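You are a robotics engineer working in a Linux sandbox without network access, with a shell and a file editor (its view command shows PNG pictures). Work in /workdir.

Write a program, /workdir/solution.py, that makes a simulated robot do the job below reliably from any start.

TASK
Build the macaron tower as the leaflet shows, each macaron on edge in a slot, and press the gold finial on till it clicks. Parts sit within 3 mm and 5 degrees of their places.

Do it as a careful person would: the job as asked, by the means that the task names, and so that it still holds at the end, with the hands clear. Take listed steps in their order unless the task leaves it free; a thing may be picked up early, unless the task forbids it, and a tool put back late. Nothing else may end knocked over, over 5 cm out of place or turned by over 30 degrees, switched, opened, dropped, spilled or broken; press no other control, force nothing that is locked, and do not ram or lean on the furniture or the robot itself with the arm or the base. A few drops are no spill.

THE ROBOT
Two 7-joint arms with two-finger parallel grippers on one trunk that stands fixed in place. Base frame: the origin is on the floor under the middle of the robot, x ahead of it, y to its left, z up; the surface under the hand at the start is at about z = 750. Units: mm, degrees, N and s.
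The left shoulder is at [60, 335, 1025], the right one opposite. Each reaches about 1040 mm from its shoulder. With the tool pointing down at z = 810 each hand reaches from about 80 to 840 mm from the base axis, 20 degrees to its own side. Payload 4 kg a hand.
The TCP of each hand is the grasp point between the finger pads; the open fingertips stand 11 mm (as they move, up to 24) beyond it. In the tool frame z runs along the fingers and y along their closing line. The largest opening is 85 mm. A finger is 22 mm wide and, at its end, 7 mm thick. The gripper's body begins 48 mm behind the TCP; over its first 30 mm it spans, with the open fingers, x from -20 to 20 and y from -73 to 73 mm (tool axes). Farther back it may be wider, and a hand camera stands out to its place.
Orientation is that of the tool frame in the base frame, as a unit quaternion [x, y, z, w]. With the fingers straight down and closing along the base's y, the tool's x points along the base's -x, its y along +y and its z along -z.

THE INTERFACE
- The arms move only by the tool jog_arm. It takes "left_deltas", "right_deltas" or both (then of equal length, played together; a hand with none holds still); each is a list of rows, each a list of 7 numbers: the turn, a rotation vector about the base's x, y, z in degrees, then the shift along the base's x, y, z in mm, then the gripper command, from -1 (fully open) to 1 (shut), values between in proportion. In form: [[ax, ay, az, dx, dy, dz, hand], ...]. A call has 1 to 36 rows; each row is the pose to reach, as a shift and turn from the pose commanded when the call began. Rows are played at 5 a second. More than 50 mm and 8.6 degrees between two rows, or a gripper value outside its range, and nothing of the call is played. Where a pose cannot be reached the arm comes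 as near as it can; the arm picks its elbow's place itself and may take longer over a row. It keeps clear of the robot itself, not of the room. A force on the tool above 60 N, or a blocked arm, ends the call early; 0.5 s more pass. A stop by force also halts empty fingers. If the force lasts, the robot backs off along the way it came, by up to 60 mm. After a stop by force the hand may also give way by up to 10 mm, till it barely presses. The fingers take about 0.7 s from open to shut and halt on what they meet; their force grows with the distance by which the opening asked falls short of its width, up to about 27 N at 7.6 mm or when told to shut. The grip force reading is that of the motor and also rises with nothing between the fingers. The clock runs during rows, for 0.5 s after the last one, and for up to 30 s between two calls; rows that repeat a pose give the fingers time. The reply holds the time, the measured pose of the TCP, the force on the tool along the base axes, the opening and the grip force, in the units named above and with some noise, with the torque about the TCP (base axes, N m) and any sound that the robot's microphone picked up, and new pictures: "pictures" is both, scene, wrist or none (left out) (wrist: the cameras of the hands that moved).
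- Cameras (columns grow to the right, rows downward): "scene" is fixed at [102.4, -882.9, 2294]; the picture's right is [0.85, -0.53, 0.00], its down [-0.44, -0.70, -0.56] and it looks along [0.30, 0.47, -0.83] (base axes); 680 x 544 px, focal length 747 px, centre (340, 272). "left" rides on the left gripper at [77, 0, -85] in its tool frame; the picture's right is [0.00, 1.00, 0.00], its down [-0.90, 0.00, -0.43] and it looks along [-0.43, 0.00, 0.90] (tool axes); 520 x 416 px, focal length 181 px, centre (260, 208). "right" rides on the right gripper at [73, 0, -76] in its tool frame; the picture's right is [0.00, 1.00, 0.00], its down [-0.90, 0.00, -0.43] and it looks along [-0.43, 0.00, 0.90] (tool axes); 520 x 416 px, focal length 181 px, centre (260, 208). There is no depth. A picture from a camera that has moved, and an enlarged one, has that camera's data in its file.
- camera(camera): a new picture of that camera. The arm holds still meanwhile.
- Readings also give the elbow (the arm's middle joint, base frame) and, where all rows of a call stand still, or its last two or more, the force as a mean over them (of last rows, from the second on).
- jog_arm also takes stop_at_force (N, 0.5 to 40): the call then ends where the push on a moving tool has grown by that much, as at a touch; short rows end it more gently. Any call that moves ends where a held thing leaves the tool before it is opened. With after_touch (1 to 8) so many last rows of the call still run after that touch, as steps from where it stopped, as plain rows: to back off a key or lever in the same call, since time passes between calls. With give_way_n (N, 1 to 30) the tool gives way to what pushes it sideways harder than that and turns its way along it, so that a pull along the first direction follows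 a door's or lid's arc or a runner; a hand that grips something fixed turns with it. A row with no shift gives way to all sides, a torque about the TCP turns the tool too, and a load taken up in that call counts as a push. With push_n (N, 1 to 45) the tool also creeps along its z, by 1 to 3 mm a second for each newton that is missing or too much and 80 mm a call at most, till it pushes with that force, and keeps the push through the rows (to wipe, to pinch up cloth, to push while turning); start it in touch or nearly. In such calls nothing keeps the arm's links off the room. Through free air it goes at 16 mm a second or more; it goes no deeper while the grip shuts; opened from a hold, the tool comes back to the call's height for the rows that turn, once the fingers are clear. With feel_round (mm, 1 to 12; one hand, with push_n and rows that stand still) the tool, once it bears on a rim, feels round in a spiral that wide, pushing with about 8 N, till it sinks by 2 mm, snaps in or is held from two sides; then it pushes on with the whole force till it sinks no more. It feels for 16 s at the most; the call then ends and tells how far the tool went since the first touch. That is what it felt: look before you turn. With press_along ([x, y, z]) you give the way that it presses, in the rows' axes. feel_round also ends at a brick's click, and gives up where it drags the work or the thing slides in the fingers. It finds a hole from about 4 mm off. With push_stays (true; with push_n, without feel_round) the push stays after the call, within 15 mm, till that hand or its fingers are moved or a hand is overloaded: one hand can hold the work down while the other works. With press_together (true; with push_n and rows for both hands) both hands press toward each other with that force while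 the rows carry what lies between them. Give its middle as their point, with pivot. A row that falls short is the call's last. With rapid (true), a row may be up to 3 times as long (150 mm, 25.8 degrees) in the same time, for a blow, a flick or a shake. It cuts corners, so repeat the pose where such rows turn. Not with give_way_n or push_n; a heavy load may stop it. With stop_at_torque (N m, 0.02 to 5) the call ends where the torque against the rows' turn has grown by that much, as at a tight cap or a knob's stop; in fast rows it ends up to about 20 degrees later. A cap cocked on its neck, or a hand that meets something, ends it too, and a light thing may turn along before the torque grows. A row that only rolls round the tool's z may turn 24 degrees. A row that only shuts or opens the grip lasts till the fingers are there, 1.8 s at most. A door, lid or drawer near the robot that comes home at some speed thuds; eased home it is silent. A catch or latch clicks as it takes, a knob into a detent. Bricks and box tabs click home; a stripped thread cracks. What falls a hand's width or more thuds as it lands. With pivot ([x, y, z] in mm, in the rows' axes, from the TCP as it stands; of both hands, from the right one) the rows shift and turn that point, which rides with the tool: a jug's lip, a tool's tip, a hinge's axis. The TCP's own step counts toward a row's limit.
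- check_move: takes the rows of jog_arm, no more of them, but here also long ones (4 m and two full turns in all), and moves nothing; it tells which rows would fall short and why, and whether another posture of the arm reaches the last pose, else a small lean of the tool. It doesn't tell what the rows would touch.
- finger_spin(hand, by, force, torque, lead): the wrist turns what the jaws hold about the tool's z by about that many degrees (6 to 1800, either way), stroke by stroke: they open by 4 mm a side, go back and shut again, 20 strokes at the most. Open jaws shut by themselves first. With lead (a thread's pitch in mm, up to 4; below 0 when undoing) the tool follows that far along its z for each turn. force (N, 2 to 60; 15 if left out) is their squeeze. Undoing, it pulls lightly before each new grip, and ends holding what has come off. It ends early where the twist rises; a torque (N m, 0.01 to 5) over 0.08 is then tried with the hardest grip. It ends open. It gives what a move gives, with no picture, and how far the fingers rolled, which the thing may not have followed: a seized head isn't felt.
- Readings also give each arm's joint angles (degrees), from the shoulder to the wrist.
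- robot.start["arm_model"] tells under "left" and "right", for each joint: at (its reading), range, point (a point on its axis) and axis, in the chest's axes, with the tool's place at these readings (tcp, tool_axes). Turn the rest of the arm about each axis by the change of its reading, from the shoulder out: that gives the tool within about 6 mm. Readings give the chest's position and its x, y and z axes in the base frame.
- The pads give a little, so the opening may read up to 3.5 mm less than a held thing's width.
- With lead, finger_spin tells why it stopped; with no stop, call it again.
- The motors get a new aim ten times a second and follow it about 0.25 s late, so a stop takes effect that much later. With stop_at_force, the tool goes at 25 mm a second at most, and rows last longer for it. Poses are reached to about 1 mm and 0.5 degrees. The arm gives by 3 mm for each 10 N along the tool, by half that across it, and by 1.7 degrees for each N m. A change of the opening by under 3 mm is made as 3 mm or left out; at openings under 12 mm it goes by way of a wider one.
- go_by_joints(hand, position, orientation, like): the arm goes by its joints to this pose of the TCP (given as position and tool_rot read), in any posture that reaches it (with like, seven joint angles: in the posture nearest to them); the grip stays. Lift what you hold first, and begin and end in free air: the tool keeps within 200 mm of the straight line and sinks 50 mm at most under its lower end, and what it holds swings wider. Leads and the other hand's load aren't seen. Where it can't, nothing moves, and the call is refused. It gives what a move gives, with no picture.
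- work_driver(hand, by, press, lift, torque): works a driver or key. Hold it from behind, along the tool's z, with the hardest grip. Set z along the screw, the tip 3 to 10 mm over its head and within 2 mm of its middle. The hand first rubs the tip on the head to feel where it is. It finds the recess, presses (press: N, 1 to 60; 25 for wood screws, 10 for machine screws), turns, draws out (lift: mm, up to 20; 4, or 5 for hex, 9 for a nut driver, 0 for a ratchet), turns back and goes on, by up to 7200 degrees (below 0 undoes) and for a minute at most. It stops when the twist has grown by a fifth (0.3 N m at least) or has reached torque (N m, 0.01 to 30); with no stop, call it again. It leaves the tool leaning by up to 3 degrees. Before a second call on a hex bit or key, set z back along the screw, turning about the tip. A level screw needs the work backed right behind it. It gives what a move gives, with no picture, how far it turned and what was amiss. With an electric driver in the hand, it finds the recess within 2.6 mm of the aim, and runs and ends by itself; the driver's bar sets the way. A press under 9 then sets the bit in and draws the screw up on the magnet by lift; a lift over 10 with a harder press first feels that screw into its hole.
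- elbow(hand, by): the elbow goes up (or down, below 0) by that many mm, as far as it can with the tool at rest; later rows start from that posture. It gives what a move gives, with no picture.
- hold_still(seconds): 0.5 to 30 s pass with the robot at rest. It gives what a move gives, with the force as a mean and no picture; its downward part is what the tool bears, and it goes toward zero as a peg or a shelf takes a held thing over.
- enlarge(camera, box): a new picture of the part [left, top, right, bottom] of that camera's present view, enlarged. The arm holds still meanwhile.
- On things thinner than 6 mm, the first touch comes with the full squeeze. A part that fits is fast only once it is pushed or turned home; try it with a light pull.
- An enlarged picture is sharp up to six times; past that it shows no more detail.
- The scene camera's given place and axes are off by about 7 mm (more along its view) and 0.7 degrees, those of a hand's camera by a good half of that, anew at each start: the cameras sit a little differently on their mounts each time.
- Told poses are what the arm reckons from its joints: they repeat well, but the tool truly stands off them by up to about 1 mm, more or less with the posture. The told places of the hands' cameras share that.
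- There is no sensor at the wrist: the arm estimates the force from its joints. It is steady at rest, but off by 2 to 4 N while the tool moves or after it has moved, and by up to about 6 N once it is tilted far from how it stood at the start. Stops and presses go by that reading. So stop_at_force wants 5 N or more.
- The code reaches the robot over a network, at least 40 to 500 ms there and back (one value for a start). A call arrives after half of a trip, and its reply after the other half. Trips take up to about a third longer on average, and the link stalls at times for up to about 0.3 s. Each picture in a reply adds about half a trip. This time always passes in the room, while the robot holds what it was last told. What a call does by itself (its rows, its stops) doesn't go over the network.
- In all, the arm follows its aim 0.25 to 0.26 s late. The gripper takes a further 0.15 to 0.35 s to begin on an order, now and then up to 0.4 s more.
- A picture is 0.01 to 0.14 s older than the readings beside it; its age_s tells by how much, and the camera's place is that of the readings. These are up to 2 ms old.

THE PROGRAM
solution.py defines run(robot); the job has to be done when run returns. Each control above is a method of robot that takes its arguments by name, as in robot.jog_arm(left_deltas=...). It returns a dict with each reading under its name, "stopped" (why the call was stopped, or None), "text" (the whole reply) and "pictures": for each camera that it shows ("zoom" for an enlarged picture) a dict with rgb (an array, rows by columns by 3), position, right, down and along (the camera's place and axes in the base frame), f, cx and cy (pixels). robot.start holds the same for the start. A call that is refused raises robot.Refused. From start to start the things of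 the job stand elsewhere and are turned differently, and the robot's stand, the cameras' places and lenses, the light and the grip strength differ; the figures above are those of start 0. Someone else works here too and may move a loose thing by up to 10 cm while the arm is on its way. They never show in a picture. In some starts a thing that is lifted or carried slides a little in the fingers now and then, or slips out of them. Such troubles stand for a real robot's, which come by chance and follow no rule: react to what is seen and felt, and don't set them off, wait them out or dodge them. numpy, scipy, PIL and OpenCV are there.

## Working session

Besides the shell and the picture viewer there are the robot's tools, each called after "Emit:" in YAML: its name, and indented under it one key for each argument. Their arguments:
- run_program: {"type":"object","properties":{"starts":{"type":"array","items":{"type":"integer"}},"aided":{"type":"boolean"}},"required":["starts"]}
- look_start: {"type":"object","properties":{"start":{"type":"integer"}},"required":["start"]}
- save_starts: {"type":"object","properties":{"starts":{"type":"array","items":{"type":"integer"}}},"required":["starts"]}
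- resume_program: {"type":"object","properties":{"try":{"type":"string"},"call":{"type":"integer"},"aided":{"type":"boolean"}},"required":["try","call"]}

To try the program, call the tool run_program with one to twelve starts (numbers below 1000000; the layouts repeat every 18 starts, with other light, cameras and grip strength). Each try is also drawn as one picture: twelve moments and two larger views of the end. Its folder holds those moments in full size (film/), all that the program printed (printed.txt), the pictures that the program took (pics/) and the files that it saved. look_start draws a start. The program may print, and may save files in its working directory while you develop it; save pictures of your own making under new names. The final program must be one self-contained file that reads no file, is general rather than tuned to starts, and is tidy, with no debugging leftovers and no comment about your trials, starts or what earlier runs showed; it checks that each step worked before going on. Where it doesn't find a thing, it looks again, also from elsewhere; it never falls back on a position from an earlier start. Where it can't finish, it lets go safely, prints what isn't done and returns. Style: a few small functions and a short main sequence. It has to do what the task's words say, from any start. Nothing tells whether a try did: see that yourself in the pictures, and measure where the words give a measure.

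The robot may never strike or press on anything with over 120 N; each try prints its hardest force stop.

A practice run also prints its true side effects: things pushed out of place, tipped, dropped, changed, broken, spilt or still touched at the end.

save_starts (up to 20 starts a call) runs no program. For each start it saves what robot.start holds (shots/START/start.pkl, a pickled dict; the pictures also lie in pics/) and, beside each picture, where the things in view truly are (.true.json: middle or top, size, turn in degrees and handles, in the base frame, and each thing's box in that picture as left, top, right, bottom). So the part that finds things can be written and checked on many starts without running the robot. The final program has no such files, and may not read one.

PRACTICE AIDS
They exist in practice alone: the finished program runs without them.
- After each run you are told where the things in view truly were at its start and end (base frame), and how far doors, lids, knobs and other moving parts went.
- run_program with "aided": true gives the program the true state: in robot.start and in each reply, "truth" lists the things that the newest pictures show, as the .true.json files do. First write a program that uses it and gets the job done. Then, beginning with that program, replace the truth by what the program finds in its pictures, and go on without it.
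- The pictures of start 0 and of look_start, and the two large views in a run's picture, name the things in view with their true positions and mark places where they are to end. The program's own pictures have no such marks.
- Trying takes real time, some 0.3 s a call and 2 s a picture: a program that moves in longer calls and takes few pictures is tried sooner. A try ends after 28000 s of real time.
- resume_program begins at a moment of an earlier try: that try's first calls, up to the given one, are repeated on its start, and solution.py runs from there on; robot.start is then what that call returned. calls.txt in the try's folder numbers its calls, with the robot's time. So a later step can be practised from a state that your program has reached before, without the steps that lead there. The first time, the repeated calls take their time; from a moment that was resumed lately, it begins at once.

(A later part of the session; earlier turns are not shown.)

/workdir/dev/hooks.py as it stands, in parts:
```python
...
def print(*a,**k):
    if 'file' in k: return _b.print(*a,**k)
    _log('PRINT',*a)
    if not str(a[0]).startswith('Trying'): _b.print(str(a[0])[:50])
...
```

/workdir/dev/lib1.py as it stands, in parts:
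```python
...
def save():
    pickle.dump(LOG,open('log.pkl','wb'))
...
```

Emit:
run_program:
  starts: [100,101,102,103,104,105,106,107,108,109,110,111]

```text
start 100: the program ran to its end; ended at 1092 s after 902 calls; force stops 0; side effects: none; picture: runs/042_start100/film.png
truly, at the start (base frame, mm): tower base middle [722.0, 45.0, 773.0], turned -94.0 degrees; tower column middle [639.0, 414.0, 776.0], turned 11.0 degrees; large tier middle [834.0, 386.0, 768.0], turned -86.0 degrees; tower column middle [592.0, -365.0, 776.0], turned -100.0 degrees; small tier middle [850.0, -330.0, 768.0], turned -143.0 degrees; purple macaron middle [554.0, 308.0, 780.0], turned 15.0 degrees; purple macaron middle [554.0, -213.0, 780.0], turned -3.0 degrees; purple macaron middle [655.0, 215.0, 780.0], turned 15.0 degrees; purple macaron middle [630.0, -159.0, 780.0], turned -3.0 degrees; purple macaron middle [584.0, 196.0, 780.0], turned 15.0 degrees; teal macaron middle [628.0, -217.0, 780.0], turned -3.0 degrees; teal macaron middle [569.0, 252.0, 780.0], turned 15.0 degrees; teal macaron middle [625.0, 327.0, 780.0], turned 15.0 degrees; teal macaron middle [551.0, -271.0, 780.0], turned -3.0 degrees; white macaron middle [556.0, -155.0, 780.0], turned -3.0 degrees; white macaron middle [640.0, 271.0, 780.0], turned 15.0 degrees
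truly, at the end (base frame, mm): tower base middle [722.0, 45.0, 773.0], turned -94.0 degrees; large tier middle [723.0, 45.0, 842.0], turned -93.0 degrees; small tier middle [723.0, 45.0, 906.0], turned -92.0 degrees; purple macaron middle [775.0, 1.0, 784.0], turned -39.0 degrees; purple macaron middle [697.0, -18.0, 784.0], turned 68.0 degrees; purple macaron middle [704.0, 112.0, 784.0], turned -76.0 degrees; purple macaron middle [782.0, 84.0, 784.0], turned 32.0 degrees; purple macaron middle [653.0, 50.0, 784.0], turned -3.0 degrees; teal macaron middle [667.0, 48.0, 848.0], turned -3.0 degrees; teal macaron middle [726.0, 99.0, 848.0], turned 87.0 degrees; teal macaron middle [719.0, -9.0, 848.0], turned 87.0 degrees; white macaron middle [744.0, 81.0, 912.0], turned 57.0 degrees; white macaron middle [741.0, 11.0, 912.0], turned -62.0 degrees; white macaron middle [682.0, 47.0, 912.0], turned -2.0 degrees; tower finial middle [723.0, 45.0, 941.0], turned 86.0 degrees; macaron rack middle [604.0, 262.0, 763.0], turned -75.0 degrees
Trying again: the small tier slipped out of the fingers.
Trying again: the finial slipped out of the fingers.
The tower is built.

start 101: the program ran to its end; ended at 1077 s after 821 calls; force stops 0; side effects: none; picture: runs/042_start101/film.png
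truly, at the start (base frame, mm): tower base middle [696.0, 36.0, 773.0], turned -92.0 degrees; tower column middle [815.0, 423.0, 776.0], turned -82.0 degrees; large tier middle [857.0, 292.0, 768.0], turned -89.0 degrees; tower column middle [666.0, -437.0, 776.0], turned 85.0 degrees; small tier middle [867.0, -319.0, 768.0], turned 2.0 degrees; purple macaron middle [644.0, 343.0, 780.0], turned -10.0 degrees; purple macaron middle [653.0, -180.0, 780.0], turned 0.0 degrees; purple macaron middle [697.0, 216.0, 780.0], turned -10.0 degrees; purple macaron middle [727.0, -122.0, 780.0], turned 0.0 degrees; purple macaron middle [624.0, 229.0, 780.0], turned -10.0 degrees; teal macaron middle [727.0, -180.0, 780.0], turned 0.0 degrees; teal macaron middle [634.0, 286.0, 780.0], turned -10.0 degrees; teal macaron middle [717.0, 331.0, 780.0], turned -10.0 degrees; teal macaron middle [653.0, -238.0, 780.0], turned 0.0 degrees; white macaron middle [653.0, -122.0, 780.0], turned 0.0 degrees; white macaron middle [707.0, 273.0, 780.0], turned -10.0 degrees
truly, at the end (base frame, mm): tower base middle [696.0, 36.0, 773.0], turned -92.0 degrees; tower column middle [697.0, 37.0, 874.0], turned 142.0 degrees; large tier middle [697.0, 36.0, 842.0], turned -90.0 degrees; small tier middle [697.0, 37.0, 906.0], turned 29.0 degrees; purple macaron middle [627.0, 39.0, 784.0], turned -2.0 degrees; purple macaron middle [672.0, -28.0, 784.0], turned 70.0 degrees; purple macaron middle [750.0, -5.0, 784.0], turned -38.0 degrees; purple macaron middle [754.0, 75.0, 784.0], turned 33.0 degrees; purple macaron middle [677.0, 102.0, 784.0], turned -74.0 degrees; teal macaron middle [696.0, -19.0, 848.0], turned 89.0 degrees; teal macaron middle [749.0, 37.0, 848.0], turned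 0.0 degrees; teal macaron middle [698.0, 92.0, 848.0], turned -91.0 degrees; teal macaron middle [641.0, 36.0, 848.0], turned 0.0 degrees; white macaron middle [656.0, 37.0, 912.0], turned -1.0 degrees; white macaron middle [716.0, 3.0, 912.0], turned -61.0 degrees; white macaron middle [718.0, 70.0, 912.0], turned 59.0 degrees
The tower is built.

start 102: the program ran to its end; ended at 1028 s after 796 calls; force stops 0; side effects: none; picture: runs/042_start102/film.png
truly, at the start (base frame, mm): tower base middle [662.0, -8.0, 773.0], turned 102.0 degrees; tower column middle [707.0, 394.0, 776.0], turned -32.0 degrees; large tier middle [858.0, 271.0, 768.0], turned -84.0 degrees; tower column middle [599.0, -386.0, 776.0], turned 95.0 degrees; small tier middle [853.0, -297.0, 768.0], turned -86.0 degrees; purple macaron middle [627.0, 272.0, 780.0], turned 2.0 degrees; purple macaron middle [612.0, -234.0, 780.0], turned -1.0 degrees; purple macaron middle [706.0, 160.0, 780.0], turned 2.0 degrees; purple macaron middle [687.0, -177.0, 780.0], turned -1.0 degrees; purple macaron middle [632.0, 156.0, 780.0], turned 2.0 degrees; teal macaron middle [686.0, -235.0, 780.0], turned -1.0 degrees; teal macaron middle [630.0, 214.0, 780.0], turned 2.0 degrees; teal macaron middle [701.0, 275.0, 780.0], turned 2.0 degrees; teal macaron middle [612.0, -292.0, 780.0], turned -1.0 degrees; white macaron middle [613.0, -176.0, 780.0], turned -1.0 degrees; white macaron middle [703.0, 218.0, 780.0], turned 2.0 degrees
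truly, at the end (base frame, mm): tower base middle [662.0, -8.0, 773.0], turned 102.0 degrees; large tier middle [662.0, -8.0, 842.0], turned -113.0 degrees; small tier middle [663.0, -8.0, 906.0], turned -114.0 degrees; purple macaron middle [598.0, 20.0, 784.0], turned -24.0 degrees; purple macaron middle [615.0, -60.0, 784.0], turned 48.0 degrees; purple macaron middle [696.0, -67.0, 784.0], turned -60.0 degrees; teal macaron middle [641.0, -56.0, 848.0], turned 67.0 degrees; teal macaron middle [613.0, 12.0, 848.0], turned -23.0 degrees; teal macaron middle [710.0, -29.0, 848.0], turned -23.0 degrees; white macaron middle [668.0, -49.0, 912.0], turned -84.0 degrees; white macaron middle [627.0, 7.0, 912.0], turned -23.0 degrees; white macaron middle [694.0, 15.0, 912.0], turned 36.0 degrees; tower finial middle [663.0, -8.0, 941.0], turned -103.0 degrees; macaron rack middle [649.0, -234.0, 763.0], turned -91.0 degrees
The tower is built.

start 103: the program ran to its end; ended at 1097 s after 902 calls; force stops 0; side effects: none; picture: runs/042_start103/film.png
truly, at the start (base frame, mm): tower base middle [723.0, 44.0, 773.0], turned -94.0 degrees; tower column middle [742.0, 447.0, 776.0], turned -145.0 degrees; large tier middle [769.0, 264.0, 768.0], turned -73.0 degrees; tower column middle [456.0, -285.0, 776.0], turned -122.0 degrees; small tier middle [800.0, -151.0, 768.0], turned 173.0 degrees; purple macaron middle [498.0, 237.0, 780.0], turned -5.0 degrees; purple macaron middle [604.0, -193.0, 780.0], turned 3.0 degrees; purple macaron middle [562.0, 115.0, 780.0], turned -5.0 degrees; purple macaron middle [675.0, -132.0, 780.0], turned 3.0 degrees; purple macaron middle [489.0, 121.0, 780.0], turned -5.0 degrees; teal macaron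 middle [678.0, -190.0, 780.0], turned 3.0 degrees; teal macaron middle [493.0, 179.0, 780.0], turned -5.0 degrees; teal macaron middle [572.0, 231.0, 780.0], turned -5.0 degrees; teal macaron middle [607.0, -251.0, 780.0], turned 3.0 degrees; white macaron middle [601.0, -135.0, 780.0], turned 3.0 degrees; white macaron middle [567.0, 173.0, 780.0], turned -5.0 degrees
truly, at the end (base frame, mm): tower base middle [723.0, 44.0, 773.0], turned -94.0 degrees; large tier middle [724.0, 43.0, 842.0], turned -94.0 degrees; small tier middle [725.0, 43.0, 906.0], turned 147.0 degrees; purple macaron middle [707.0, 111.0, 784.0], turned -76.0 degrees; purple macaron middle [784.0, 82.0, 784.0], turned 32.0 degrees; purple macaron middle [654.0, 48.0, 784.0], turned -4.0 degrees; teal macaron middle [669.0, 48.0, 848.0], turned -4.0 degrees; teal macaron middle [728.0, 98.0, 848.0], turned 86.0 degrees; white macaron middle [684.0, 46.0, 912.0], turned -3.0 degrees; white macaron middle [744.0, 7.0, 912.0], turned -63.0 degrees; white macaron middle [747.0, 79.0, 912.0], turned 57.0 degrees; tower finial middle [725.0, 43.0, 941.0], turned -79.0 degrees; macaron rack middle [530.0, 175.0, 763.0], turned -95.0 degrees
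Trying again: the finial slipped out of the fingers.
Trying again: the finial slipped out of the fingers.
The tower is built.

start 104: the program ran to its end; ended at 1001 s after 812 calls; force stops 0; side effects: none; picture: runs/042_start104/film.png
truly, at the start (base frame, mm): tower base middle [689.0, 98.0, 773.0], turned -92.0 degrees; tower column middle [466.0, 397.0, 776.0], turned -176.0 degrees; large tier middle [795.0, 369.0, 768.0], turned -93.0 degrees; tower column middle [809.0, -108.0, 776.0], turned 68.0 degrees; small tier middle [859.0, -227.0, 768.0], turned 166.0 degrees; purple macaron middle [550.0, 361.0, 780.0], turned 0.0 degrees; purple macaron middle [545.0, -119.0, 780.0], turned -33.0 degrees; purple macaron middle [623.0, 244.0, 780.0], turned 0.0 degrees; purple macaron middle [639.0, -111.0, 780.0], turned -33.0 degrees; purple macaron middle [549.0, 245.0, 780.0], turned 0.0 degrees; teal macaron middle [607.0, -159.0, 780.0], turned -33.0 degrees; teal macaron middle [549.0, 303.0, 780.0], turned 0.0 degrees; teal macaron middle [624.0, 360.0, 780.0], turned 0.0 degrees; teal macaron middle [513.0, -167.0, 780.0], turned -33.0 degrees; white macaron middle [577.0, -70.0, 780.0], turned -33.0 degrees; white macaron middle [623.0, 302.0, 780.0], turned 0.0 degrees
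truly, at the end (base frame, mm): tower base middle [689.0, 98.0, 773.0], turned -92.0 degrees; large tier middle [689.0, 98.0, 842.0], turned -92.0 degrees; small tier middle [690.0, 98.0, 906.0], turned 148.0 degrees; purple macaron middle [619.0, 100.0, 784.0], turned -1.0 degrees; purple macaron middle [746.0, 137.0, 784.0], turned 34.0 degrees; purple macaron middle [743.0, 56.0, 784.0], turned -38.0 degrees; purple macaron middle [664.0, 31.0, 784.0], turned 70.0 degrees; purple macaron middle [670.0, 165.0, 784.0], turned -74.0 degrees; teal macaron middle [687.0, 43.0, 848.0], turned 87.0 degrees; teal macaron middle [742.0, 95.0, 848.0], turned -2.0 degrees; teal macaron middle [691.0, 151.0, 848.0], turned -92.0 degrees; teal macaron middle [634.0, 101.0, 848.0], turned -2.0 degrees; white macaron middle [707.0, 64.0, 912.0], turned -62.0 degrees; white macaron middle [651.0, 100.0, 912.0], turned -2.0 degrees; white macaron middle [711.0, 132.0, 912.0], turned 57.0 degrees; tower finial middle [690.0, 98.0, 941.0], turned 94.0 degrees
The tower is built.

start 105: the program ran to its end; ended at 1220 s after 857 calls; force stops 0; side effects: none; picture: runs/042_start105/film.png
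truly, at the start (base frame, mm): tower base middle [604.0, -4.0, 773.0], turned -89.0 degrees; tower column middle [627.0, 381.0, 776.0], turned 87.0 degrees; large tier middle [779.0, 303.0, 768.0], turned -4.0 degrees; tower column middle [679.0, -404.0, 776.0], turned 68.0 degrees; small tier middle [823.0, -389.0, 768.0], turned -87.0 degrees; purple macaron middle [518.0, 301.0, 780.0], turned -11.0 degrees; purple macaron middle [495.0, -233.0, 780.0], turned -4.0 degrees; purple macaron middle [569.0, 173.0, 780.0], turned -11.0 degrees; purple macaron middle [573.0, -181.0, 780.0], turned -4.0 degrees; purple macaron middle [497.0, 187.0, 780.0], turned -11.0 degrees; teal macaron middle [569.0, -239.0, 780.0], turned -4.0 degrees; teal macaron middle [507.0, 244.0, 780.0], turned -11.0 degrees; teal macaron middle [591.0, 287.0, 780.0], turned -11.0 degrees; teal macaron middle [491.0, -291.0, 780.0], turned -4.0 degrees; white macaron middle [499.0, -175.0, 780.0], turned -4.0 degrees; white macaron middle [580.0, 230.0, 780.0], turned -11.0 degrees
truly, at the end (base frame, mm): tower base middle [604.0, -4.0, 773.0], turned -89.0 degrees; large tier middle [604.0, -4.0, 842.0], turned -89.0 degrees; small tier middle [605.0, -4.0, 906.0], turned -90.0 degrees; purple macaron middle [581.0, 63.0, 784.0], turned -72.0 degrees; purple macaron middle [584.0, -71.0, 784.0], turned 74.0 degrees; purple macaron middle [534.0, -5.0, 784.0], turned 1.0 degrees; teal macaron middle [603.0, 48.0, 848.0], turned -89.0 degrees; teal macaron middle [550.0, -5.0, 848.0], turned 0.0 degrees; teal macaron middle [605.0, -57.0, 848.0], turned 91.0 degrees; white macaron middle [624.0, 29.0, 912.0], turned 60.0 degrees; white macaron middle [626.0, -40.0, 912.0], turned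 -60.0 degrees; white macaron middle [566.0, -4.0, 912.0], turned 0.0 degrees; tower finial middle [605.0, -4.0, 941.0], turned -126.0 degrees; macaron rack middle [532.0, -236.0, 763.0], turned -94.0 degrees; macaron rack middle [544.0, 237.0, 763.0], turned -101.0 degrees
Trying again: the fingers missed the small tier.
The tower is built.

start 106: the program ran to its end; ended at 942 s after 804 calls; force stops 0; side effects: none; picture: runs/042_start106/film.png
truly, at the start (base frame, mm): tower base middle [634.0, 98.0, 773.0], turned -179.0 degrees; tower column middle [549.0, 517.0, 776.0], turned -121.0 degrees; large tier middle [796.0, 486.0, 768.0], turned 113.0 degrees; tower column middle [554.0, -343.0, 776.0], turned -42.0 degrees; small tier middle [787.0, -286.0, 768.0], turned -176.0 degrees; purple macaron middle [504.0, 390.0, 780.0], turned 2.0 degrees; purple macaron middle [577.0, -154.0, 780.0], turned -12.0 degrees; purple macaron middle [583.0, 277.0, 780.0], turned 2.0 degrees; purple macaron middle [661.0, -113.0, 780.0], turned -12.0 degrees; purple macaron middle [509.0, 274.0, 780.0], turned 2.0 degrees; teal macaron middle [649.0, -169.0, 780.0], turned -12.0 degrees; teal macaron middle [507.0, 332.0, 780.0], turned 2.0 degrees; teal macaron middle [578.0, 393.0, 780.0], turned 2.0 degrees; teal macaron middle [565.0, -211.0, 780.0], turned -12.0 degrees; white macaron middle [588.0, -98.0, 780.0], turned -12.0 degrees; white macaron middle [581.0, 335.0, 780.0], turned 2.0 degrees
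truly, at the end (base frame, mm): tower base middle [634.0, 98.0, 773.0], turned -179.0 degrees; large tier middle [635.0, 98.0, 842.0], turned 73.0 degrees; small tier middle [636.0, 98.0, 906.0], turned -108.0 degrees; purple macaron middle [677.0, 41.0, 784.0], turned -53.0 degrees; purple macaron middle [594.0, 42.0, 784.0], turned 55.0 degrees; purple macaron middle [702.0, 121.0, 784.0], turned 18.0 degrees; purple macaron middle [569.0, 119.0, 784.0], turned -17.0 degrees; purple macaron middle [633.0, 169.0, 784.0], turned -89.0 degrees; teal macaron middle [620.0, 48.0, 848.0], turned 73.0 degrees; teal macaron middle [688.0, 83.0, 848.0], turned -17.0 degrees; teal macaron middle [582.0, 115.0, 848.0], turned -17.0 degrees; teal macaron middle [650.0, 149.0, 848.0], turned 73.0 degrees; white macaron middle [644.0, 61.0, 912.0], turned -78.0 degrees; white macaron middle [597.0, 110.0, 912.0], turned -17.0 degrees; white macaron middle [665.0, 124.0, 912.0], turned 43.0 degrees; tower finial middle [636.0, 98.0, 941.0], turned 93.0 degrees
The tower is built.

start 107: the program ran to its end; ended at 1251 s after 805 calls; force stops 0; side effects: none; picture: runs/042_start107/film.png
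truly, at the start (base frame, mm): tower base middle [620.0, -69.0, 773.0], turned -97.0 degrees; tower column middle [611.0, 333.0, 776.0], turned -94.0 degrees; large tier middle [747.0, 226.0, 768.0], turned -92.0 degrees; tower column middle [515.0, -443.0, 776.0], turned 3.0 degrees; small tier middle [777.0, -396.0, 768.0], turned -124.0 degrees; purple macaron middle [470.0, 195.0, 780.0], turned 28.0 degrees; purple macaron middle [487.0, -299.0, 780.0], turned -1.0 degrees; purple macaron middle [590.0, 127.0, 780.0], turned 28.0 degrees; purple macaron middle [561.0, -242.0, 780.0], turned -1.0 degrees; purple macaron middle [524.0, 93.0, 780.0], turned 28.0 degrees; teal macaron middle [561.0, -300.0, 780.0], turned -1.0 degrees; teal macaron middle [497.0, 144.0, 780.0], turned 28.0 degrees; teal macaron middle [535.0, 230.0, 780.0], turned 28.0 degrees; teal macaron middle [486.0, -357.0, 780.0], turned -1.0 degrees; white macaron middle [487.0, -241.0, 780.0], turned -1.0 degrees; white macaron middle [562.0, 179.0, 780.0], turned 28.0 degrees
truly, at the end (base frame, mm): tower base middle [620.0, -69.0, 773.0], turned -97.0 degrees; large tier middle [621.0, -70.0, 842.0], turned -97.0 degrees; small tier middle [622.0, -69.0, 906.0], turned -96.0 degrees; purple macaron middle [607.0, -2.0, 784.0], turned -79.0 degrees; purple macaron middle [551.0, -60.0, 784.0], turned -7.0 degrees; purple macaron middle [682.0, -35.0, 784.0], turned 29.0 degrees; purple macaron middle [590.0, -133.0, 784.0], turned 65.0 degrees; teal macaron middle [627.0, -17.0, 848.0], turned -97.0 degrees; teal macaron middle [568.0, -64.0, 848.0], turned -7.0 degrees; teal macaron middle [675.0, -76.0, 848.0], turned -6.0 degrees; white macaron middle [646.0, -36.0, 912.0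], turned 53.0 degrees; white macaron middle [637.0, -105.0, 912.0], turned -66.0 degrees; white macaron middle [581.0, -65.0, 912.0], turned -5.0 degrees; tower finial middle [622.0, -69.0, 941.0], turned 102.0 degrees; macaron rack middle [524.0, -300.0, 763.0], turned -91.0 degrees; macaron rack middle [530.0, 161.0, 763.0], turned -62.0 degrees
The tower is built.

start 108: the program ran to its end; ended at 1057 s after 797 calls; force stops 0; side effects: none; picture: runs/042_start108/film.png
truly, at the start (base frame, mm): tower base middle [640.0, -13.0, 773.0], turned -80.0 degrees; tower column middle [435.0, 233.0, 776.0], turned -134.0 degrees; large tier middle [768.0, 252.0, 768.0], turned -90.0 degrees; tower column middle [521.0, -397.0, 776.0], turned -154.0 degrees; small tier middle [753.0, -338.0, 768.0], turned -76.0 degrees; purple macaron middle [559.0, 274.0, 780.0], turned 3.0 degrees; purple macaron middle [483.0, -258.0, 780.0], turned 11.0 degrees; purple macaron middle [639.0, 162.0, 780.0], turned 3.0 degrees; purple macaron middle [545.0, -187.0, 780.0], turned 11.0 degrees; purple macaron middle [565.0, 158.0, 780.0], turned 3.0 degrees; teal macaron middle [556.0, -244.0, 780.0], turned 11.0 degrees; teal macaron middle [562.0, 216.0, 780.0], turned 3.0 degrees; teal macaron middle [633.0, 278.0, 780.0], turned 3.0 degrees; teal macaron middle [494.0, -315.0, 780.0], turned 11.0 degrees; white macaron middle [473.0, -201.0, 780.0], turned 11.0 degrees; white macaron middle [636.0, 220.0, 780.0], turned 3.0 degrees
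truly, at the end (base frame, mm): tower base middle [640.0, -13.0, 773.0], turned -80.0 degrees; large tier middle [640.0, -14.0, 842.0], turned -80.0 degrees; small tier middle [641.0, -14.0, 906.0], turned -79.0 degrees; purple macaron middle [570.0, -26.0, 784.0], turned 10.0 degrees; purple macaron middle [629.0, -82.0, 784.0], turned 82.0 degrees; purple macaron middle [607.0, 48.0, 784.0], turned -62.0 degrees; teal macaron middle [650.0, -66.0, 848.0], turned 100.0 degrees; teal macaron middle [588.0, -24.0, 848.0], turned 10.0 degrees; teal macaron middle [631.0, 38.0, 848.0], turned -79.0 degrees; white macaron middle [655.0, 25.0, 912.0], turned 71.0 degrees; white macaron middle [667.0, -45.0, 912.0], turned -49.0 degrees; white macaron middle [603.0, -21.0, 912.0], turned 11.0 degrees; tower finial middle [641.0, -14.0, 941.0], turned -129.0 degrees; macaron rack middle [520.0, -251.0, 763.0], turned -79.0 degrees; macaron rack middle [599.0, 218.0, 763.0], turned -87.0 degrees
The tower is built.

start 109: the program ran to its end; ended at 939 s after 794 calls; force stops 0; side effects: none; picture: runs/042_start109/film.png
truly, at the start (base frame, mm): tower base middle [510.0, -61.0, 773.0], turned -98.0 degrees; tower column middle [471.0, 127.0, 776.0], turned -66.0 degrees; large tier middle [834.0, 288.0, 768.0], turned 123.0 degrees; tower column middle [409.0, -442.0, 776.0], turned 105.0 degrees; small tier middle [745.0, -240.0, 768.0], turned 100.0 degrees; purple macaron middle [551.0, 210.0, 780.0], turned 9.0 degrees; purple macaron middle [481.0, -307.0, 780.0], turned 20.0 degrees; purple macaron middle [641.0, 107.0, 780.0], turned 9.0 degrees; purple macaron middle [531.0, -227.0, 780.0], turned 20.0 degrees; purple macaron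 middle [568.0, 96.0, 780.0], turned 9.0 degrees; teal macaron middle [550.0, -281.0, 780.0], turned 20.0 degrees; teal macaron middle [560.0, 153.0, 780.0], turned 9.0 degrees; teal macaron middle [624.0, 221.0, 780.0], turned 9.0 degrees; teal macaron middle [501.0, -361.0, 780.0], turned 20.0 degrees; white macaron middle [461.0, -252.0, 780.0], turned 20.0 degrees; white macaron middle [633.0, 164.0, 780.0], turned 9.0 degrees
truly, at the end (base frame, mm): tower base middle [510.0, -61.0, 773.0], turned -98.0 degrees; large tier middle [511.0, -61.0, 842.0], turned -8.0 degrees; small tier middle [511.0, -61.0, 906.0], turned 142.0 degrees; purple macaron middle [571.0, -29.0, 784.0], turned 28.0 degrees; purple macaron middle [480.0, -125.0, 784.0], turned 65.0 degrees; purple macaron middle [439.0, -52.0, 784.0], turned -7.0 degrees; purple macaron middle [560.0, -107.0, 784.0], turned -44.0 degrees; purple macaron middle [498.0, 7.0, 784.0], turned -80.0 degrees; teal macaron middle [503.0, -116.0, 848.0], turned 82.0 degrees; teal macaron middle [456.0, -54.0, 848.0], turned -7.0 degrees; teal macaron middle [518.0, -9.0, 848.0], turned -98.0 degrees; teal macaron middle [564.0, -69.0, 848.0], turned -8.0 degrees; white macaron middle [536.0, -28.0, 912.0], turned 52.0 degrees; white macaron middle [526.0, -97.0, 912.0], turned -68.0 degrees; white macaron middle [471.0, -55.0, 912.0], turned -8.0 degrees; tower finial middle [511.0, -61.0, 941.0], turned -75.0 degrees
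The tower is built.

start 110: the program ran to its end; ended at 924 s after 860 calls; force stops 0; side effects: none; picture: runs/042_start110/film.png
truly, at the start (base frame, mm): tower base middle [690.0, 49.0, 773.0], turned -176.0 degrees; tower column middle [523.0, 388.0, 776.0], turned 75.0 degrees; large tier middle [833.0, 389.0, 768.0], turned 18.0 degrees; tower column middle [402.0, -264.0, 776.0], turned -7.0 degrees; small tier middle [854.0, -261.0, 768.0], turned 154.0 degrees; purple macaron middle [553.0, 318.0, 780.0], turned 0.0 degrees; purple macaron middle [557.0, -190.0, 780.0], turned -33.0 degrees; purple macaron middle [627.0, 202.0, 780.0], turned 0.0 degrees; purple macaron middle [650.0, -181.0, 780.0], turned -33.0 degrees; purple macaron middle [553.0, 202.0, 780.0], turned 0.0 degrees; teal macaron middle [619.0, -229.0, 780.0], turned -33.0 degrees; teal macaron middle [553.0, 260.0, 780.0], turned 0.0 degrees; teal macaron middle [627.0, 318.0, 780.0], turned 0.0 degrees; teal macaron middle [525.0, -238.0, 780.0], turned -33.0 degrees; white macaron middle [588.0, -141.0, 780.0], turned -33.0 degrees; white macaron middle [627.0, 260.0, 780.0], turned 0.0 degrees
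truly, at the end (base frame, mm): tower base middle [690.0, 49.0, 773.0], turned -176.0 degrees; tower column middle [690.0, 49.0, 810.0], turned -23.0 degrees; large tier middle [690.0, 48.0, 842.0], turned -15.0 degrees; tower column middle [691.0, 49.0, 874.0], turned -105.0 degrees; small tier middle [690.0, 48.0, 906.0], turned 138.0 degrees; purple macaron middle [735.0, -5.0, 784.0], turned -51.0 degrees; purple macaron middle [653.0, -9.0, 784.0], turned 58.0 degrees; purple macaron middle [623.0, 66.0, 784.0], turned -14.0 degrees; purple macaron middle [754.0, 75.0, 784.0], turned 21.0 degrees; purple macaron middle [685.0, 118.0, 784.0], turned -87.0 degrees; teal macaron middle [704.0, 102.0, 848.0], turned 75.0 degrees; teal macaron middle [639.0, 61.0, 848.0], turned -15.0 degrees; teal macaron middle [741.0, 35.0, 848.0], turned -15.0 degrees; teal macaron middle [678.0, -3.0, 848.0], turned 75.0 degrees; white macaron middle [717.0, 78.0, 912.0], turned 47.0 degrees; white macaron middle [702.0, 11.0, 912.0], turned -72.0 degrees
Trying again: the fingers missed the small tier.
The tower is built.

start 111: the program ran to its end; ended at 1030 s after 798 calls; force stops 0; side effects: none; picture: runs/042_start111/film.png
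truly, at the start (base frame, mm): tower base middle [625.0, -61.0, 773.0], turned 93.0 degrees; tower column middle [508.0, 101.0, 776.0], turned 44.0 degrees; large tier middle [876.0, 292.0, 768.0], turned -11.0 degrees; tower column middle [502.0, -448.0, 776.0], turned -142.0 degrees; small tier middle [684.0, -271.0, 768.0], turned 75.0 degrees; purple macaron middle [598.0, 213.0, 780.0], turned -3.0 degrees; purple macaron middle [456.0, -290.0, 780.0], turned 4.0 degrees; purple macaron middle [667.0, 93.0, 780.0], turned -3.0 degrees; purple macaron middle [526.0, -227.0, 780.0], turned 4.0 degrees; purple macaron middle [593.0, 97.0, 780.0], turned -3.0 degrees; teal macaron middle [530.0, -285.0, 780.0], turned 4.0 degrees; teal macaron middle [595.0, 155.0, 780.0], turned -3.0 degrees; teal macaron middle [672.0, 209.0, 780.0], turned -3.0 degrees; teal macaron middle [461.0, -348.0, 780.0], turned 4.0 degrees; white macaron middle [452.0, -232.0, 780.0], turned 4.0 degrees; white macaron middle [669.0, 151.0, 780.0], turned -3.0 degrees
truly, at the end (base frame, mm): tower base middle [625.0, -61.0, 773.0], turned 93.0 degrees; large tier middle [625.0, -61.0, 842.0], turned -122.0 degrees; small tier middle [626.0, -62.0, 906.0], turned 117.0 degrees; purple macaron middle [565.0, -24.0, 784.0], turned -33.0 degrees; purple macaron middle [693.0, -57.0, 784.0], turned 3.0 degrees; purple macaron middle [650.0, -125.0, 784.0], turned -69.0 degrees; purple macaron middle [570.0, -107.0, 784.0], turned 40.0 degrees; purple macaron middle [642.0, 5.0, 784.0], turned -105.0 degrees; teal macaron middle [654.0, -17.0, 848.0], turned 58.0 degrees; teal macaron middle [581.0, -33.0, 848.0], turned -32.0 degrees; teal macaron middle [671.0, -89.0, 848.0], turned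 -33.0 degrees; teal macaron middle [597.0, -106.0, 848.0], turned 58.0 degrees; white macaron middle [660.0, -44.0, 912.0], turned 27.0 degrees; white macaron middle [594.0, -41.0, 912.0], turned -33.0 degrees; white macaron middle [624.0, -101.0, 912.0], turned 87.0 degrees; tower finial middle [626.0, -62.0, 941.0], turned 79.0 degrees
The tower is built.
```

View /workdir/runs/042_start102/film.png

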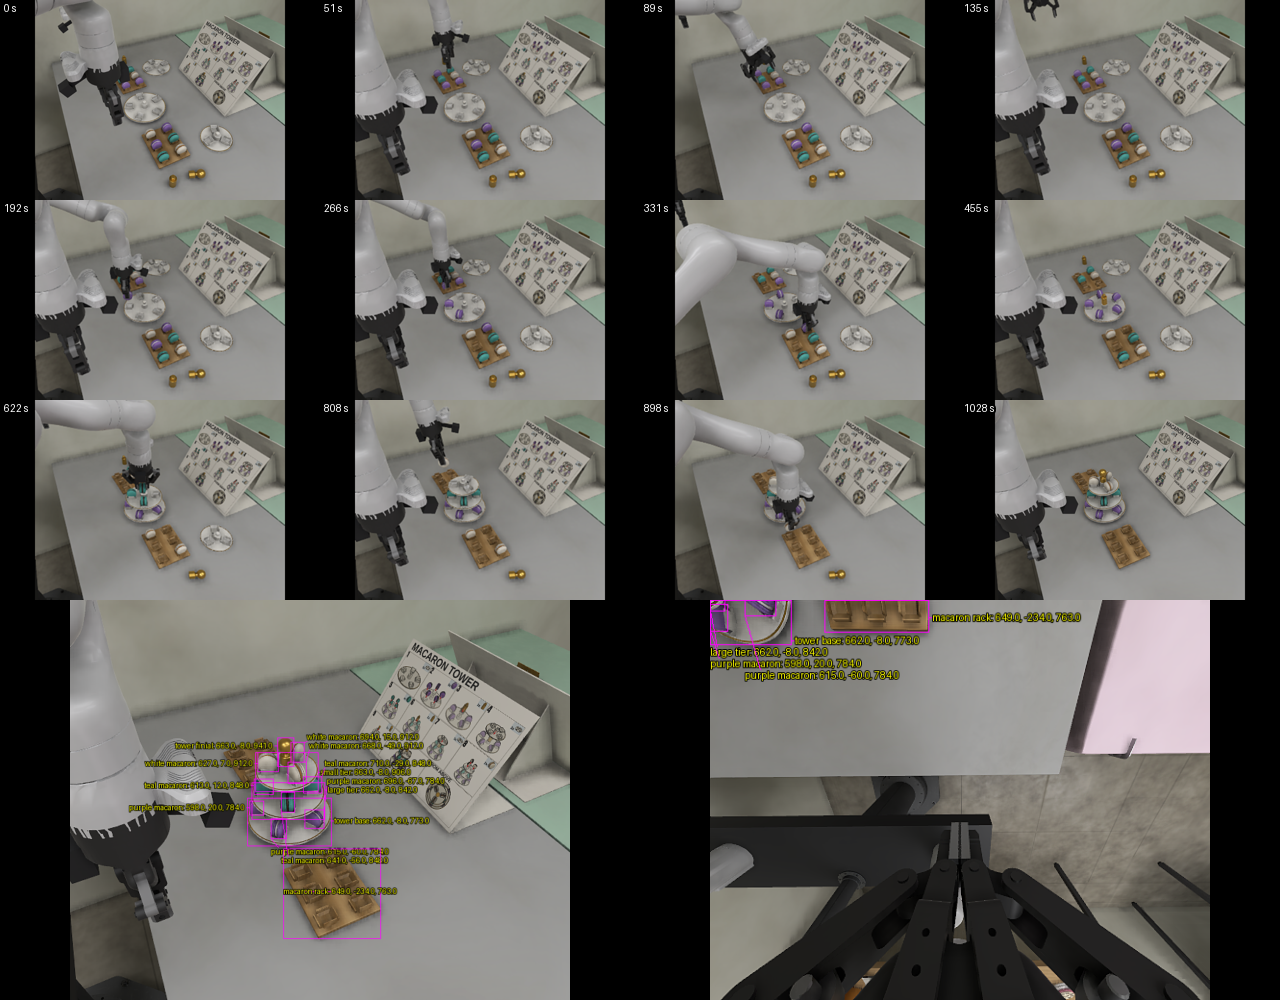

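```bash
cd /workdir; ls runs/042_start102 runs/042_start102/film; ls runs/042_start102/pics | tail -5; tail -12 runs/042_start102/calls.txt | cut -c1-220
```

```text
runs/042_start102:
calls.txt
film
film.png
pics
printed.txt
solution.py

runs/042_start102/film:
00_0s.png
01_51s.png
02_89s.png
03_135s.png
04_192s.png
05_266s.png
06_331s.png
07_455s.png
08_622s.png
09_808s.png
10_898s.png
11_1028s.png
833_zoom.png
837_right.json
837_right.png
838_zoom.json
838_zoom.png
785 1003.4 s enlarge
786 1004.7 s jog_arm
787 1010.8 s go_by_joints
788 1012.1 s jog_arm
789 1013.9 s jog_arm
790 1015.8 s jog_arm
791 1018.4 s jog_arm
792 1020.7 s jog_arm
793 1022.0 s jog_arm
794 1023.5 s jog_arm
795 1026.7 s go_by_joints
796 1027.8 s jog_arm
```

```bash
cd /workdir && cat > dev/ends.py <<'E'
"""montage of the last moments: python3 dev/ends.py 042"""
import sys,glob
from PIL import Image,ImageDraw
ds=sorted(glob.glob(f'/workdir/runs/{sys.argv[1]}*'),key=lambda s:int(s.split('start')[1]))
W,H=440,352
M=Image.new('RGB',(W*4,H*((len(ds)+3)//4)))
for i,d in enumerate(ds):
    im=Image.open(sorted(glob.glob(d+'/film/*.png'))[-1]).convert('RGB'); w,h=im.size
    im=im.crop((int(.15*w),int(.2*h),int(.85*w),int(.9*h))).resize((W,H),Image.LANCZOS)
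    ImageDraw.Draw(im).text((4,4),d.split('_')[-1],fill=(255,255,0)); M.paste(im,(W*(i%4),H*(i//4)))
M.save('/workdir/tmp/ends.png'); print(M.size,(w,h))
E
python3 dev/ends.py 042
```

```text
(1760, 1056) (640, 400)
```

View /workdir/tmp/ends.png

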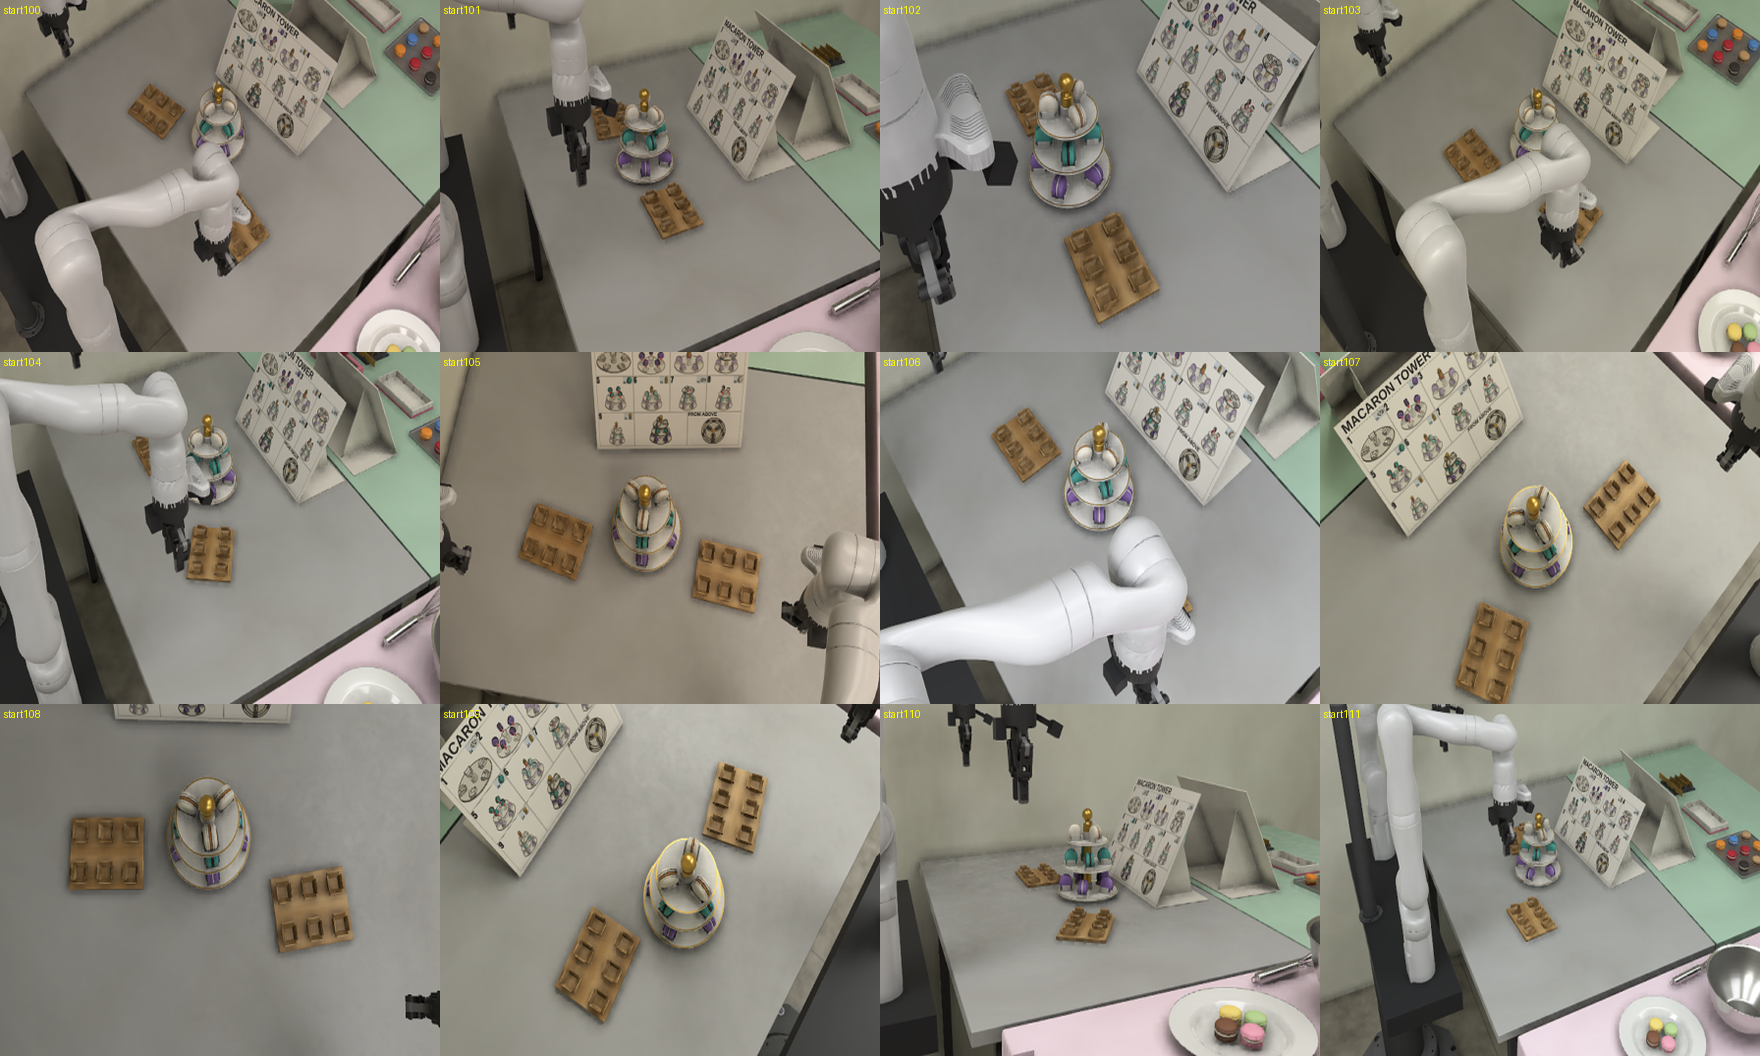

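```bash
cd /workdir && cat > tmp/m42.py <<'E'
import numpy as np
# base, large, small, finial, purple, teal, white : x,y,turn (from the end lists of run 042)
R={100:((722,45,-94),(723,45,-93),(723,45,-92),(723,45),[(775,1,-39),(697,-18,68),(704,112,-76),(782,84,32),(653,50,-3)],[(667,48,-3),(726,99,87),(719,-9,87)],[(744,81,57),(741,11,-62),(682,47,-2)]),
101:((696,36,-92),(697,36,-90),(697,37,29),None,[(627,39,-2),(672,-28,70),(750,-5,-38),(754,75,33),(677,102,-74)],[(696,-19,89),(749,37,0),(698,92,-91),(641,36,0)],[(656,37,-1),(716,3,-61),(718,70,59)]),
102:((662,-8,102),(662,-8,-113),(663,-8,-114),(663,-8),[(598,20,-24),(615,-60,48),(696,-67,-60)],[(641,-56,67),(613,12,-23),(710,-29,-23)],[(668,-49,-84),(627,7,-23),(694,15,36)]),
103:((723,44,-94),(724,43,-94),(725,43,147),(725,43),[(707,111,-76),(784,82,32),(654,48,-4)],[(669,48,-4),(728,98,86)],[(684,46,-3),(744,7,-63),(747,79,57)]),
104:((689,98,-92),(689,98,-92),(690,98,148),(690,98),[(619,100,-1),(746,137,34),(743,56,-38),(664,31,70),(670,165,-74)],[(687,43,87),(742,95,-2),(691,151,-92),(634,101,-2)],[(707,64,-62),(651,100,-2),(711,132,57)]),
105:((604,-4,-89),(604,-4,-89),(605,-4,-90),(605,-4),[(581,63,-72),(584,-71,74),(534,-5,1)],[(603,48,-89),(550,-5,0),(605,-57,91)],[(624,29,60),(626,-40,-60),(566,-4,0)]),
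106:((634,98,-179),(635,98,73),(636,98,-108),(636,98),[(677,41,-53),(594,42,55),(702,121,18),(569,119,-17),(633,169,-89)],[(620,48,73),(688,83,-17),(582,115,-17),(650,149,73)],[(644,61,-78),(597,110,-17),(665,124,43)]),
107:((620,-69,-97),(621,-70,-97),(622,-69,-96),(622,-69),[(607,-2,-79),(551,-60,-7),(682,-35,29),(590,-133,65)],[(627,-17,-97),(568,-64,-7),(675,-76,-6)],[(646,-36,53),(637,-105,-66),(581,-65,-5)]),
108:((640,-13,-80),(640,-14,-80),(641,-14,-79),(641,-14),[(570,-26,10),(629,-82,82),(607,48,-62)],[(650,-66,100),(588,-24,10),(631,38,-79)],[(655,25,71),(667,-45,-49),(603,-21,11)]),
109:((510,-61,-98),(511,-61,-8),(511,-61,142),(511,-61),[(571,-29,28),(480,-125,65),(439,-52,-7),(560,-107,-44),(498,7,-80)],[(503,-116,82),(456,-54,-7),(518,-9,-98),(564,-69,-8)],[(536,-28,52),(526,-97,-68),(471,-55,-8)]),
110:((690,49,-176),(690,48,-15),(690,48,138),None,[(735,-5,-51),(653,-9,58),(623,66,-14),(754,75,21),(685,118,-87)],[(704,102,75),(639,61,-15),(741,35,-15),(678,-3,75)],[(717,78,47),(702,11,-72)]),
111:((625,-61,93),(625,-61,-122),(626,-62,117),(626,-62),[(565,-24,-33),(693,-57,3),(650,-125,-69),(570,-107,40),(642,5,-105)],[(654,-17,58),(581,-33,-32),(671,-89,-33),(597,-106,58)],[(660,-44,27),(594,-41,-33),(624,-101,87)])}
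w=lambda a,m:(a+m/2)%m-m/2
for s,(B,L,S,F,P,T,W) in R.items():
    d=[];a=[];db=[]
    front=min((B[2]-90+72*k for k in range(5)),key=lambda t:np.cos(np.radians(t)))
    for pl,ms,n,r in((B,P,5,70),(L,T,4,54),(S,W,3,40)):
        for x,y,t in ms:
            for store,c,y0 in((d,pl,pl[2]-90),(db,B,front)):
                k=round(w(np.degrees(np.arctan2(y-pl[1],x-pl[0]))-y0,360)/(360/n)); an=y0+k*360/n
                store.append(np.hypot(x-c[0]-r*np.cos(np.radians(an)),y-c[1]-r*np.sin(np.radians(an))))
            a.append(abs(w(t-an,180)))
    print(s,'macaron vs own slot %.1f  vs base %.1f  turn %.0f'%(max(d),max(db),max(a)),'| tiers off axis',[round(np.hypot(p[0]-B[0],p[1]-B[1]),1) for p in(L,S)],'turn',w(L[2]-90-front,90),w(S[2]-90-front,120))
E
python3 tmp/m42.py
for s in 105 110; do echo $s; awk '{printf "%s:%s ", $1, substr($4,1,3)} END{print ""}' runs/042_start$s/calls.txt | grep -o -E '[0-9]+:(cam|go_)' | tr '\n' ' ' | fold -w 220 | tail -6; done
```

```text
100 macaron vs own slot 2.3  vs base 2.9  turn 2 | tiers off axis [np.float64(1.0), np.float64(1.0)] turn 1.0 2.0
101 macaron vs own slot 2.4  vs base 3.0  turn 2 | tiers off axis [np.float64(1.0), np.float64(1.4)] turn 2.0 1.0
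102 macaron vs own slot 1.9  vs base 2.2  turn 1 | tiers off axis [np.float64(0.0), np.float64(1.0)] turn 1.0 0.0
103 macaron vs own slot 2.5  vs base 3.6  turn 1 | tiers off axis [np.float64(1.4), np.float64(2.2)] turn 0.0 1.0
104 macaron vs own slot 2.2  vs base 2.1  turn 1 | tiers off axis [np.float64(0.0), np.float64(1.0)] turn 0.0 0.0
105 macaron vs own slot 2.0  vs base 2.2  turn 1 | tiers off axis [np.float64(0.0), np.float64(1.0)] turn 0.0 -1.0
106 macaron vs own slot 2.1  vs base 2.5  turn 1 | tiers off axis [np.float64(1.0), np.float64(2.0)] turn 0.0 -1.0
107 macaron vs own slot 1.8  vs base 2.2  turn 2 | tiers off axis [np.float64(1.4), np.float64(2.0)] turn 0.0 1.0
108 macaron vs own slot 1.5  vs base 2.6  turn 1 | tiers off axis [np.float64(1.0), np.float64(1.4)] turn 0.0 1.0
109 macaron vs own slot 2.6  vs base 2.6  turn 1 | tiers off axis [np.float64(1.0), np.float64(1.0)] turn 0.0 0.0
110 macaron vs own slot 2.3  vs base 1.8  turn 2 | tiers off axis [np.float64(1.0), np.float64(1.0)] turn -1.0 2.0
111 macaron vs own slot 2.0  vs base 3.1  turn 1 | tiers off axis [np.float64(0.0), np.float64(1.4)] turn 1.0 0.0
105
3:cam 221:cam 225:cam 227:cam 231:cam 238:cam 240:cam 242:go_ 243:go_ 246:cam 264:cam 268:cam 270:cam 274:cam 281:cam 283:cam 285:go_ 286:go_ 289:cam 307:cam 311:cam 313:cam 317:cam 324:cam 326:cam 328:go_ 329:go_ 332:ca
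m 339:cam 343:cam 345:cam 349:cam 356:cam 359:go_ 360:go_ 363:cam 370:cam 373:go_ 375:cam 377:cam 381:cam 388:cam 391:go_ 394:cam 406:cam 410:cam 412:cam 416:cam 423:cam 425:cam 427:go_ 428:go_ 431:cam 443:cam 447:cam 44
9:cam 453:cam 460:cam 462:cam 464:go_ 465:go_ 468:cam 486:cam 490:cam 492:cam 496:cam 503:cam 505:cam 507:go_ 508:go_ 511:cam 529:cam 533:cam 535:cam 539:cam 546:cam 548:cam 550:go_ 551:go_ 554:cam 561:cam 565:cam 567:ca
m 571:cam 578:cam 581:go_ 582:go_ 585:cam 593:go_ 594:cam 596:cam 602:go_ 603:go_ 604:cam 616:go_ 617:cam 627:go_ 628:go_ 629:cam 634:go_ 635:cam 636:go_ 639:cam 646:cam 649:go_ 651:cam 653:cam 657:cam 664:cam 667:go_ 67
0:cam 682:cam 686:cam 688:cam 692:cam 699:cam 701:cam 703:go_ 704:go_ 707:cam 725:cam 729:cam 731:cam 735:cam 742:cam 744:cam 746:go_ 747:go_ 750:cam 768:cam 772:cam 774:cam 778:cam 785:cam 787:cam 789:go_ 790:go_ 794:ca
m 801:cam 806:cam 813:go_ 816:cam 823:cam 827:cam 829:cam 833:cam 837:cam 842:cam 845:go_ 853:go_ 110
11:go_ 212:go_ 215:cam 233:cam 237:cam 239:cam 243:cam 250:cam 252:cam 254:go_ 257:cam 275:cam 279:cam 281:cam 285:cam 292:cam 294:cam 297:go_ 298:go_ 301:cam 319:cam 323:cam 325:cam 329:cam 336:cam 338:cam 341:go_ 342:g
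o_ 345:cam 352:cam 356:cam 358:cam 362:cam 369:cam 372:go_ 375:cam 382:cam 385:go_ 387:cam 389:cam 393:cam 400:cam 403:go_ 406:cam 418:cam 422:cam 424:cam 428:cam 435:cam 437:cam 439:go_ 442:cam 460:cam 464:cam 466:cam 4
70:cam 477:cam 479:cam 481:go_ 482:go_ 485:cam 503:cam 507:cam 509:cam 513:cam 520:cam 522:cam 524:go_ 527:cam 545:cam 549:cam 551:cam 555:cam 562:cam 564:cam 567:go_ 570:cam 577:cam 581:cam 583:cam 587:cam 594:cam 597:g
o_ 600:cam 608:go_ 609:go_ 610:cam 612:cam 618:go_ 619:cam 632:go_ 633:cam 645:go_ 646:go_ 647:cam 659:go_ 660:cam 663:go_ 666:cam 673:cam 676:go_ 678:cam 680:cam 684:cam 691:cam 694:go_ 695:go_ 698:cam 716:cam 720:cam 7
22:cam 726:cam 733:cam 735:cam 737:go_ 738:go_ 741:cam 753:cam 757:cam 759:cam 763:cam 770:cam 772:cam 774:go_ 777:cam 795:cam 799:cam 801:cam 805:cam 812:cam 814:cam 816:go_ 819:cam 826:cam 830:cam 832:cam 836:cam 840:c
am 845:cam 848:go_ 851:go_ 859:go_ 
```

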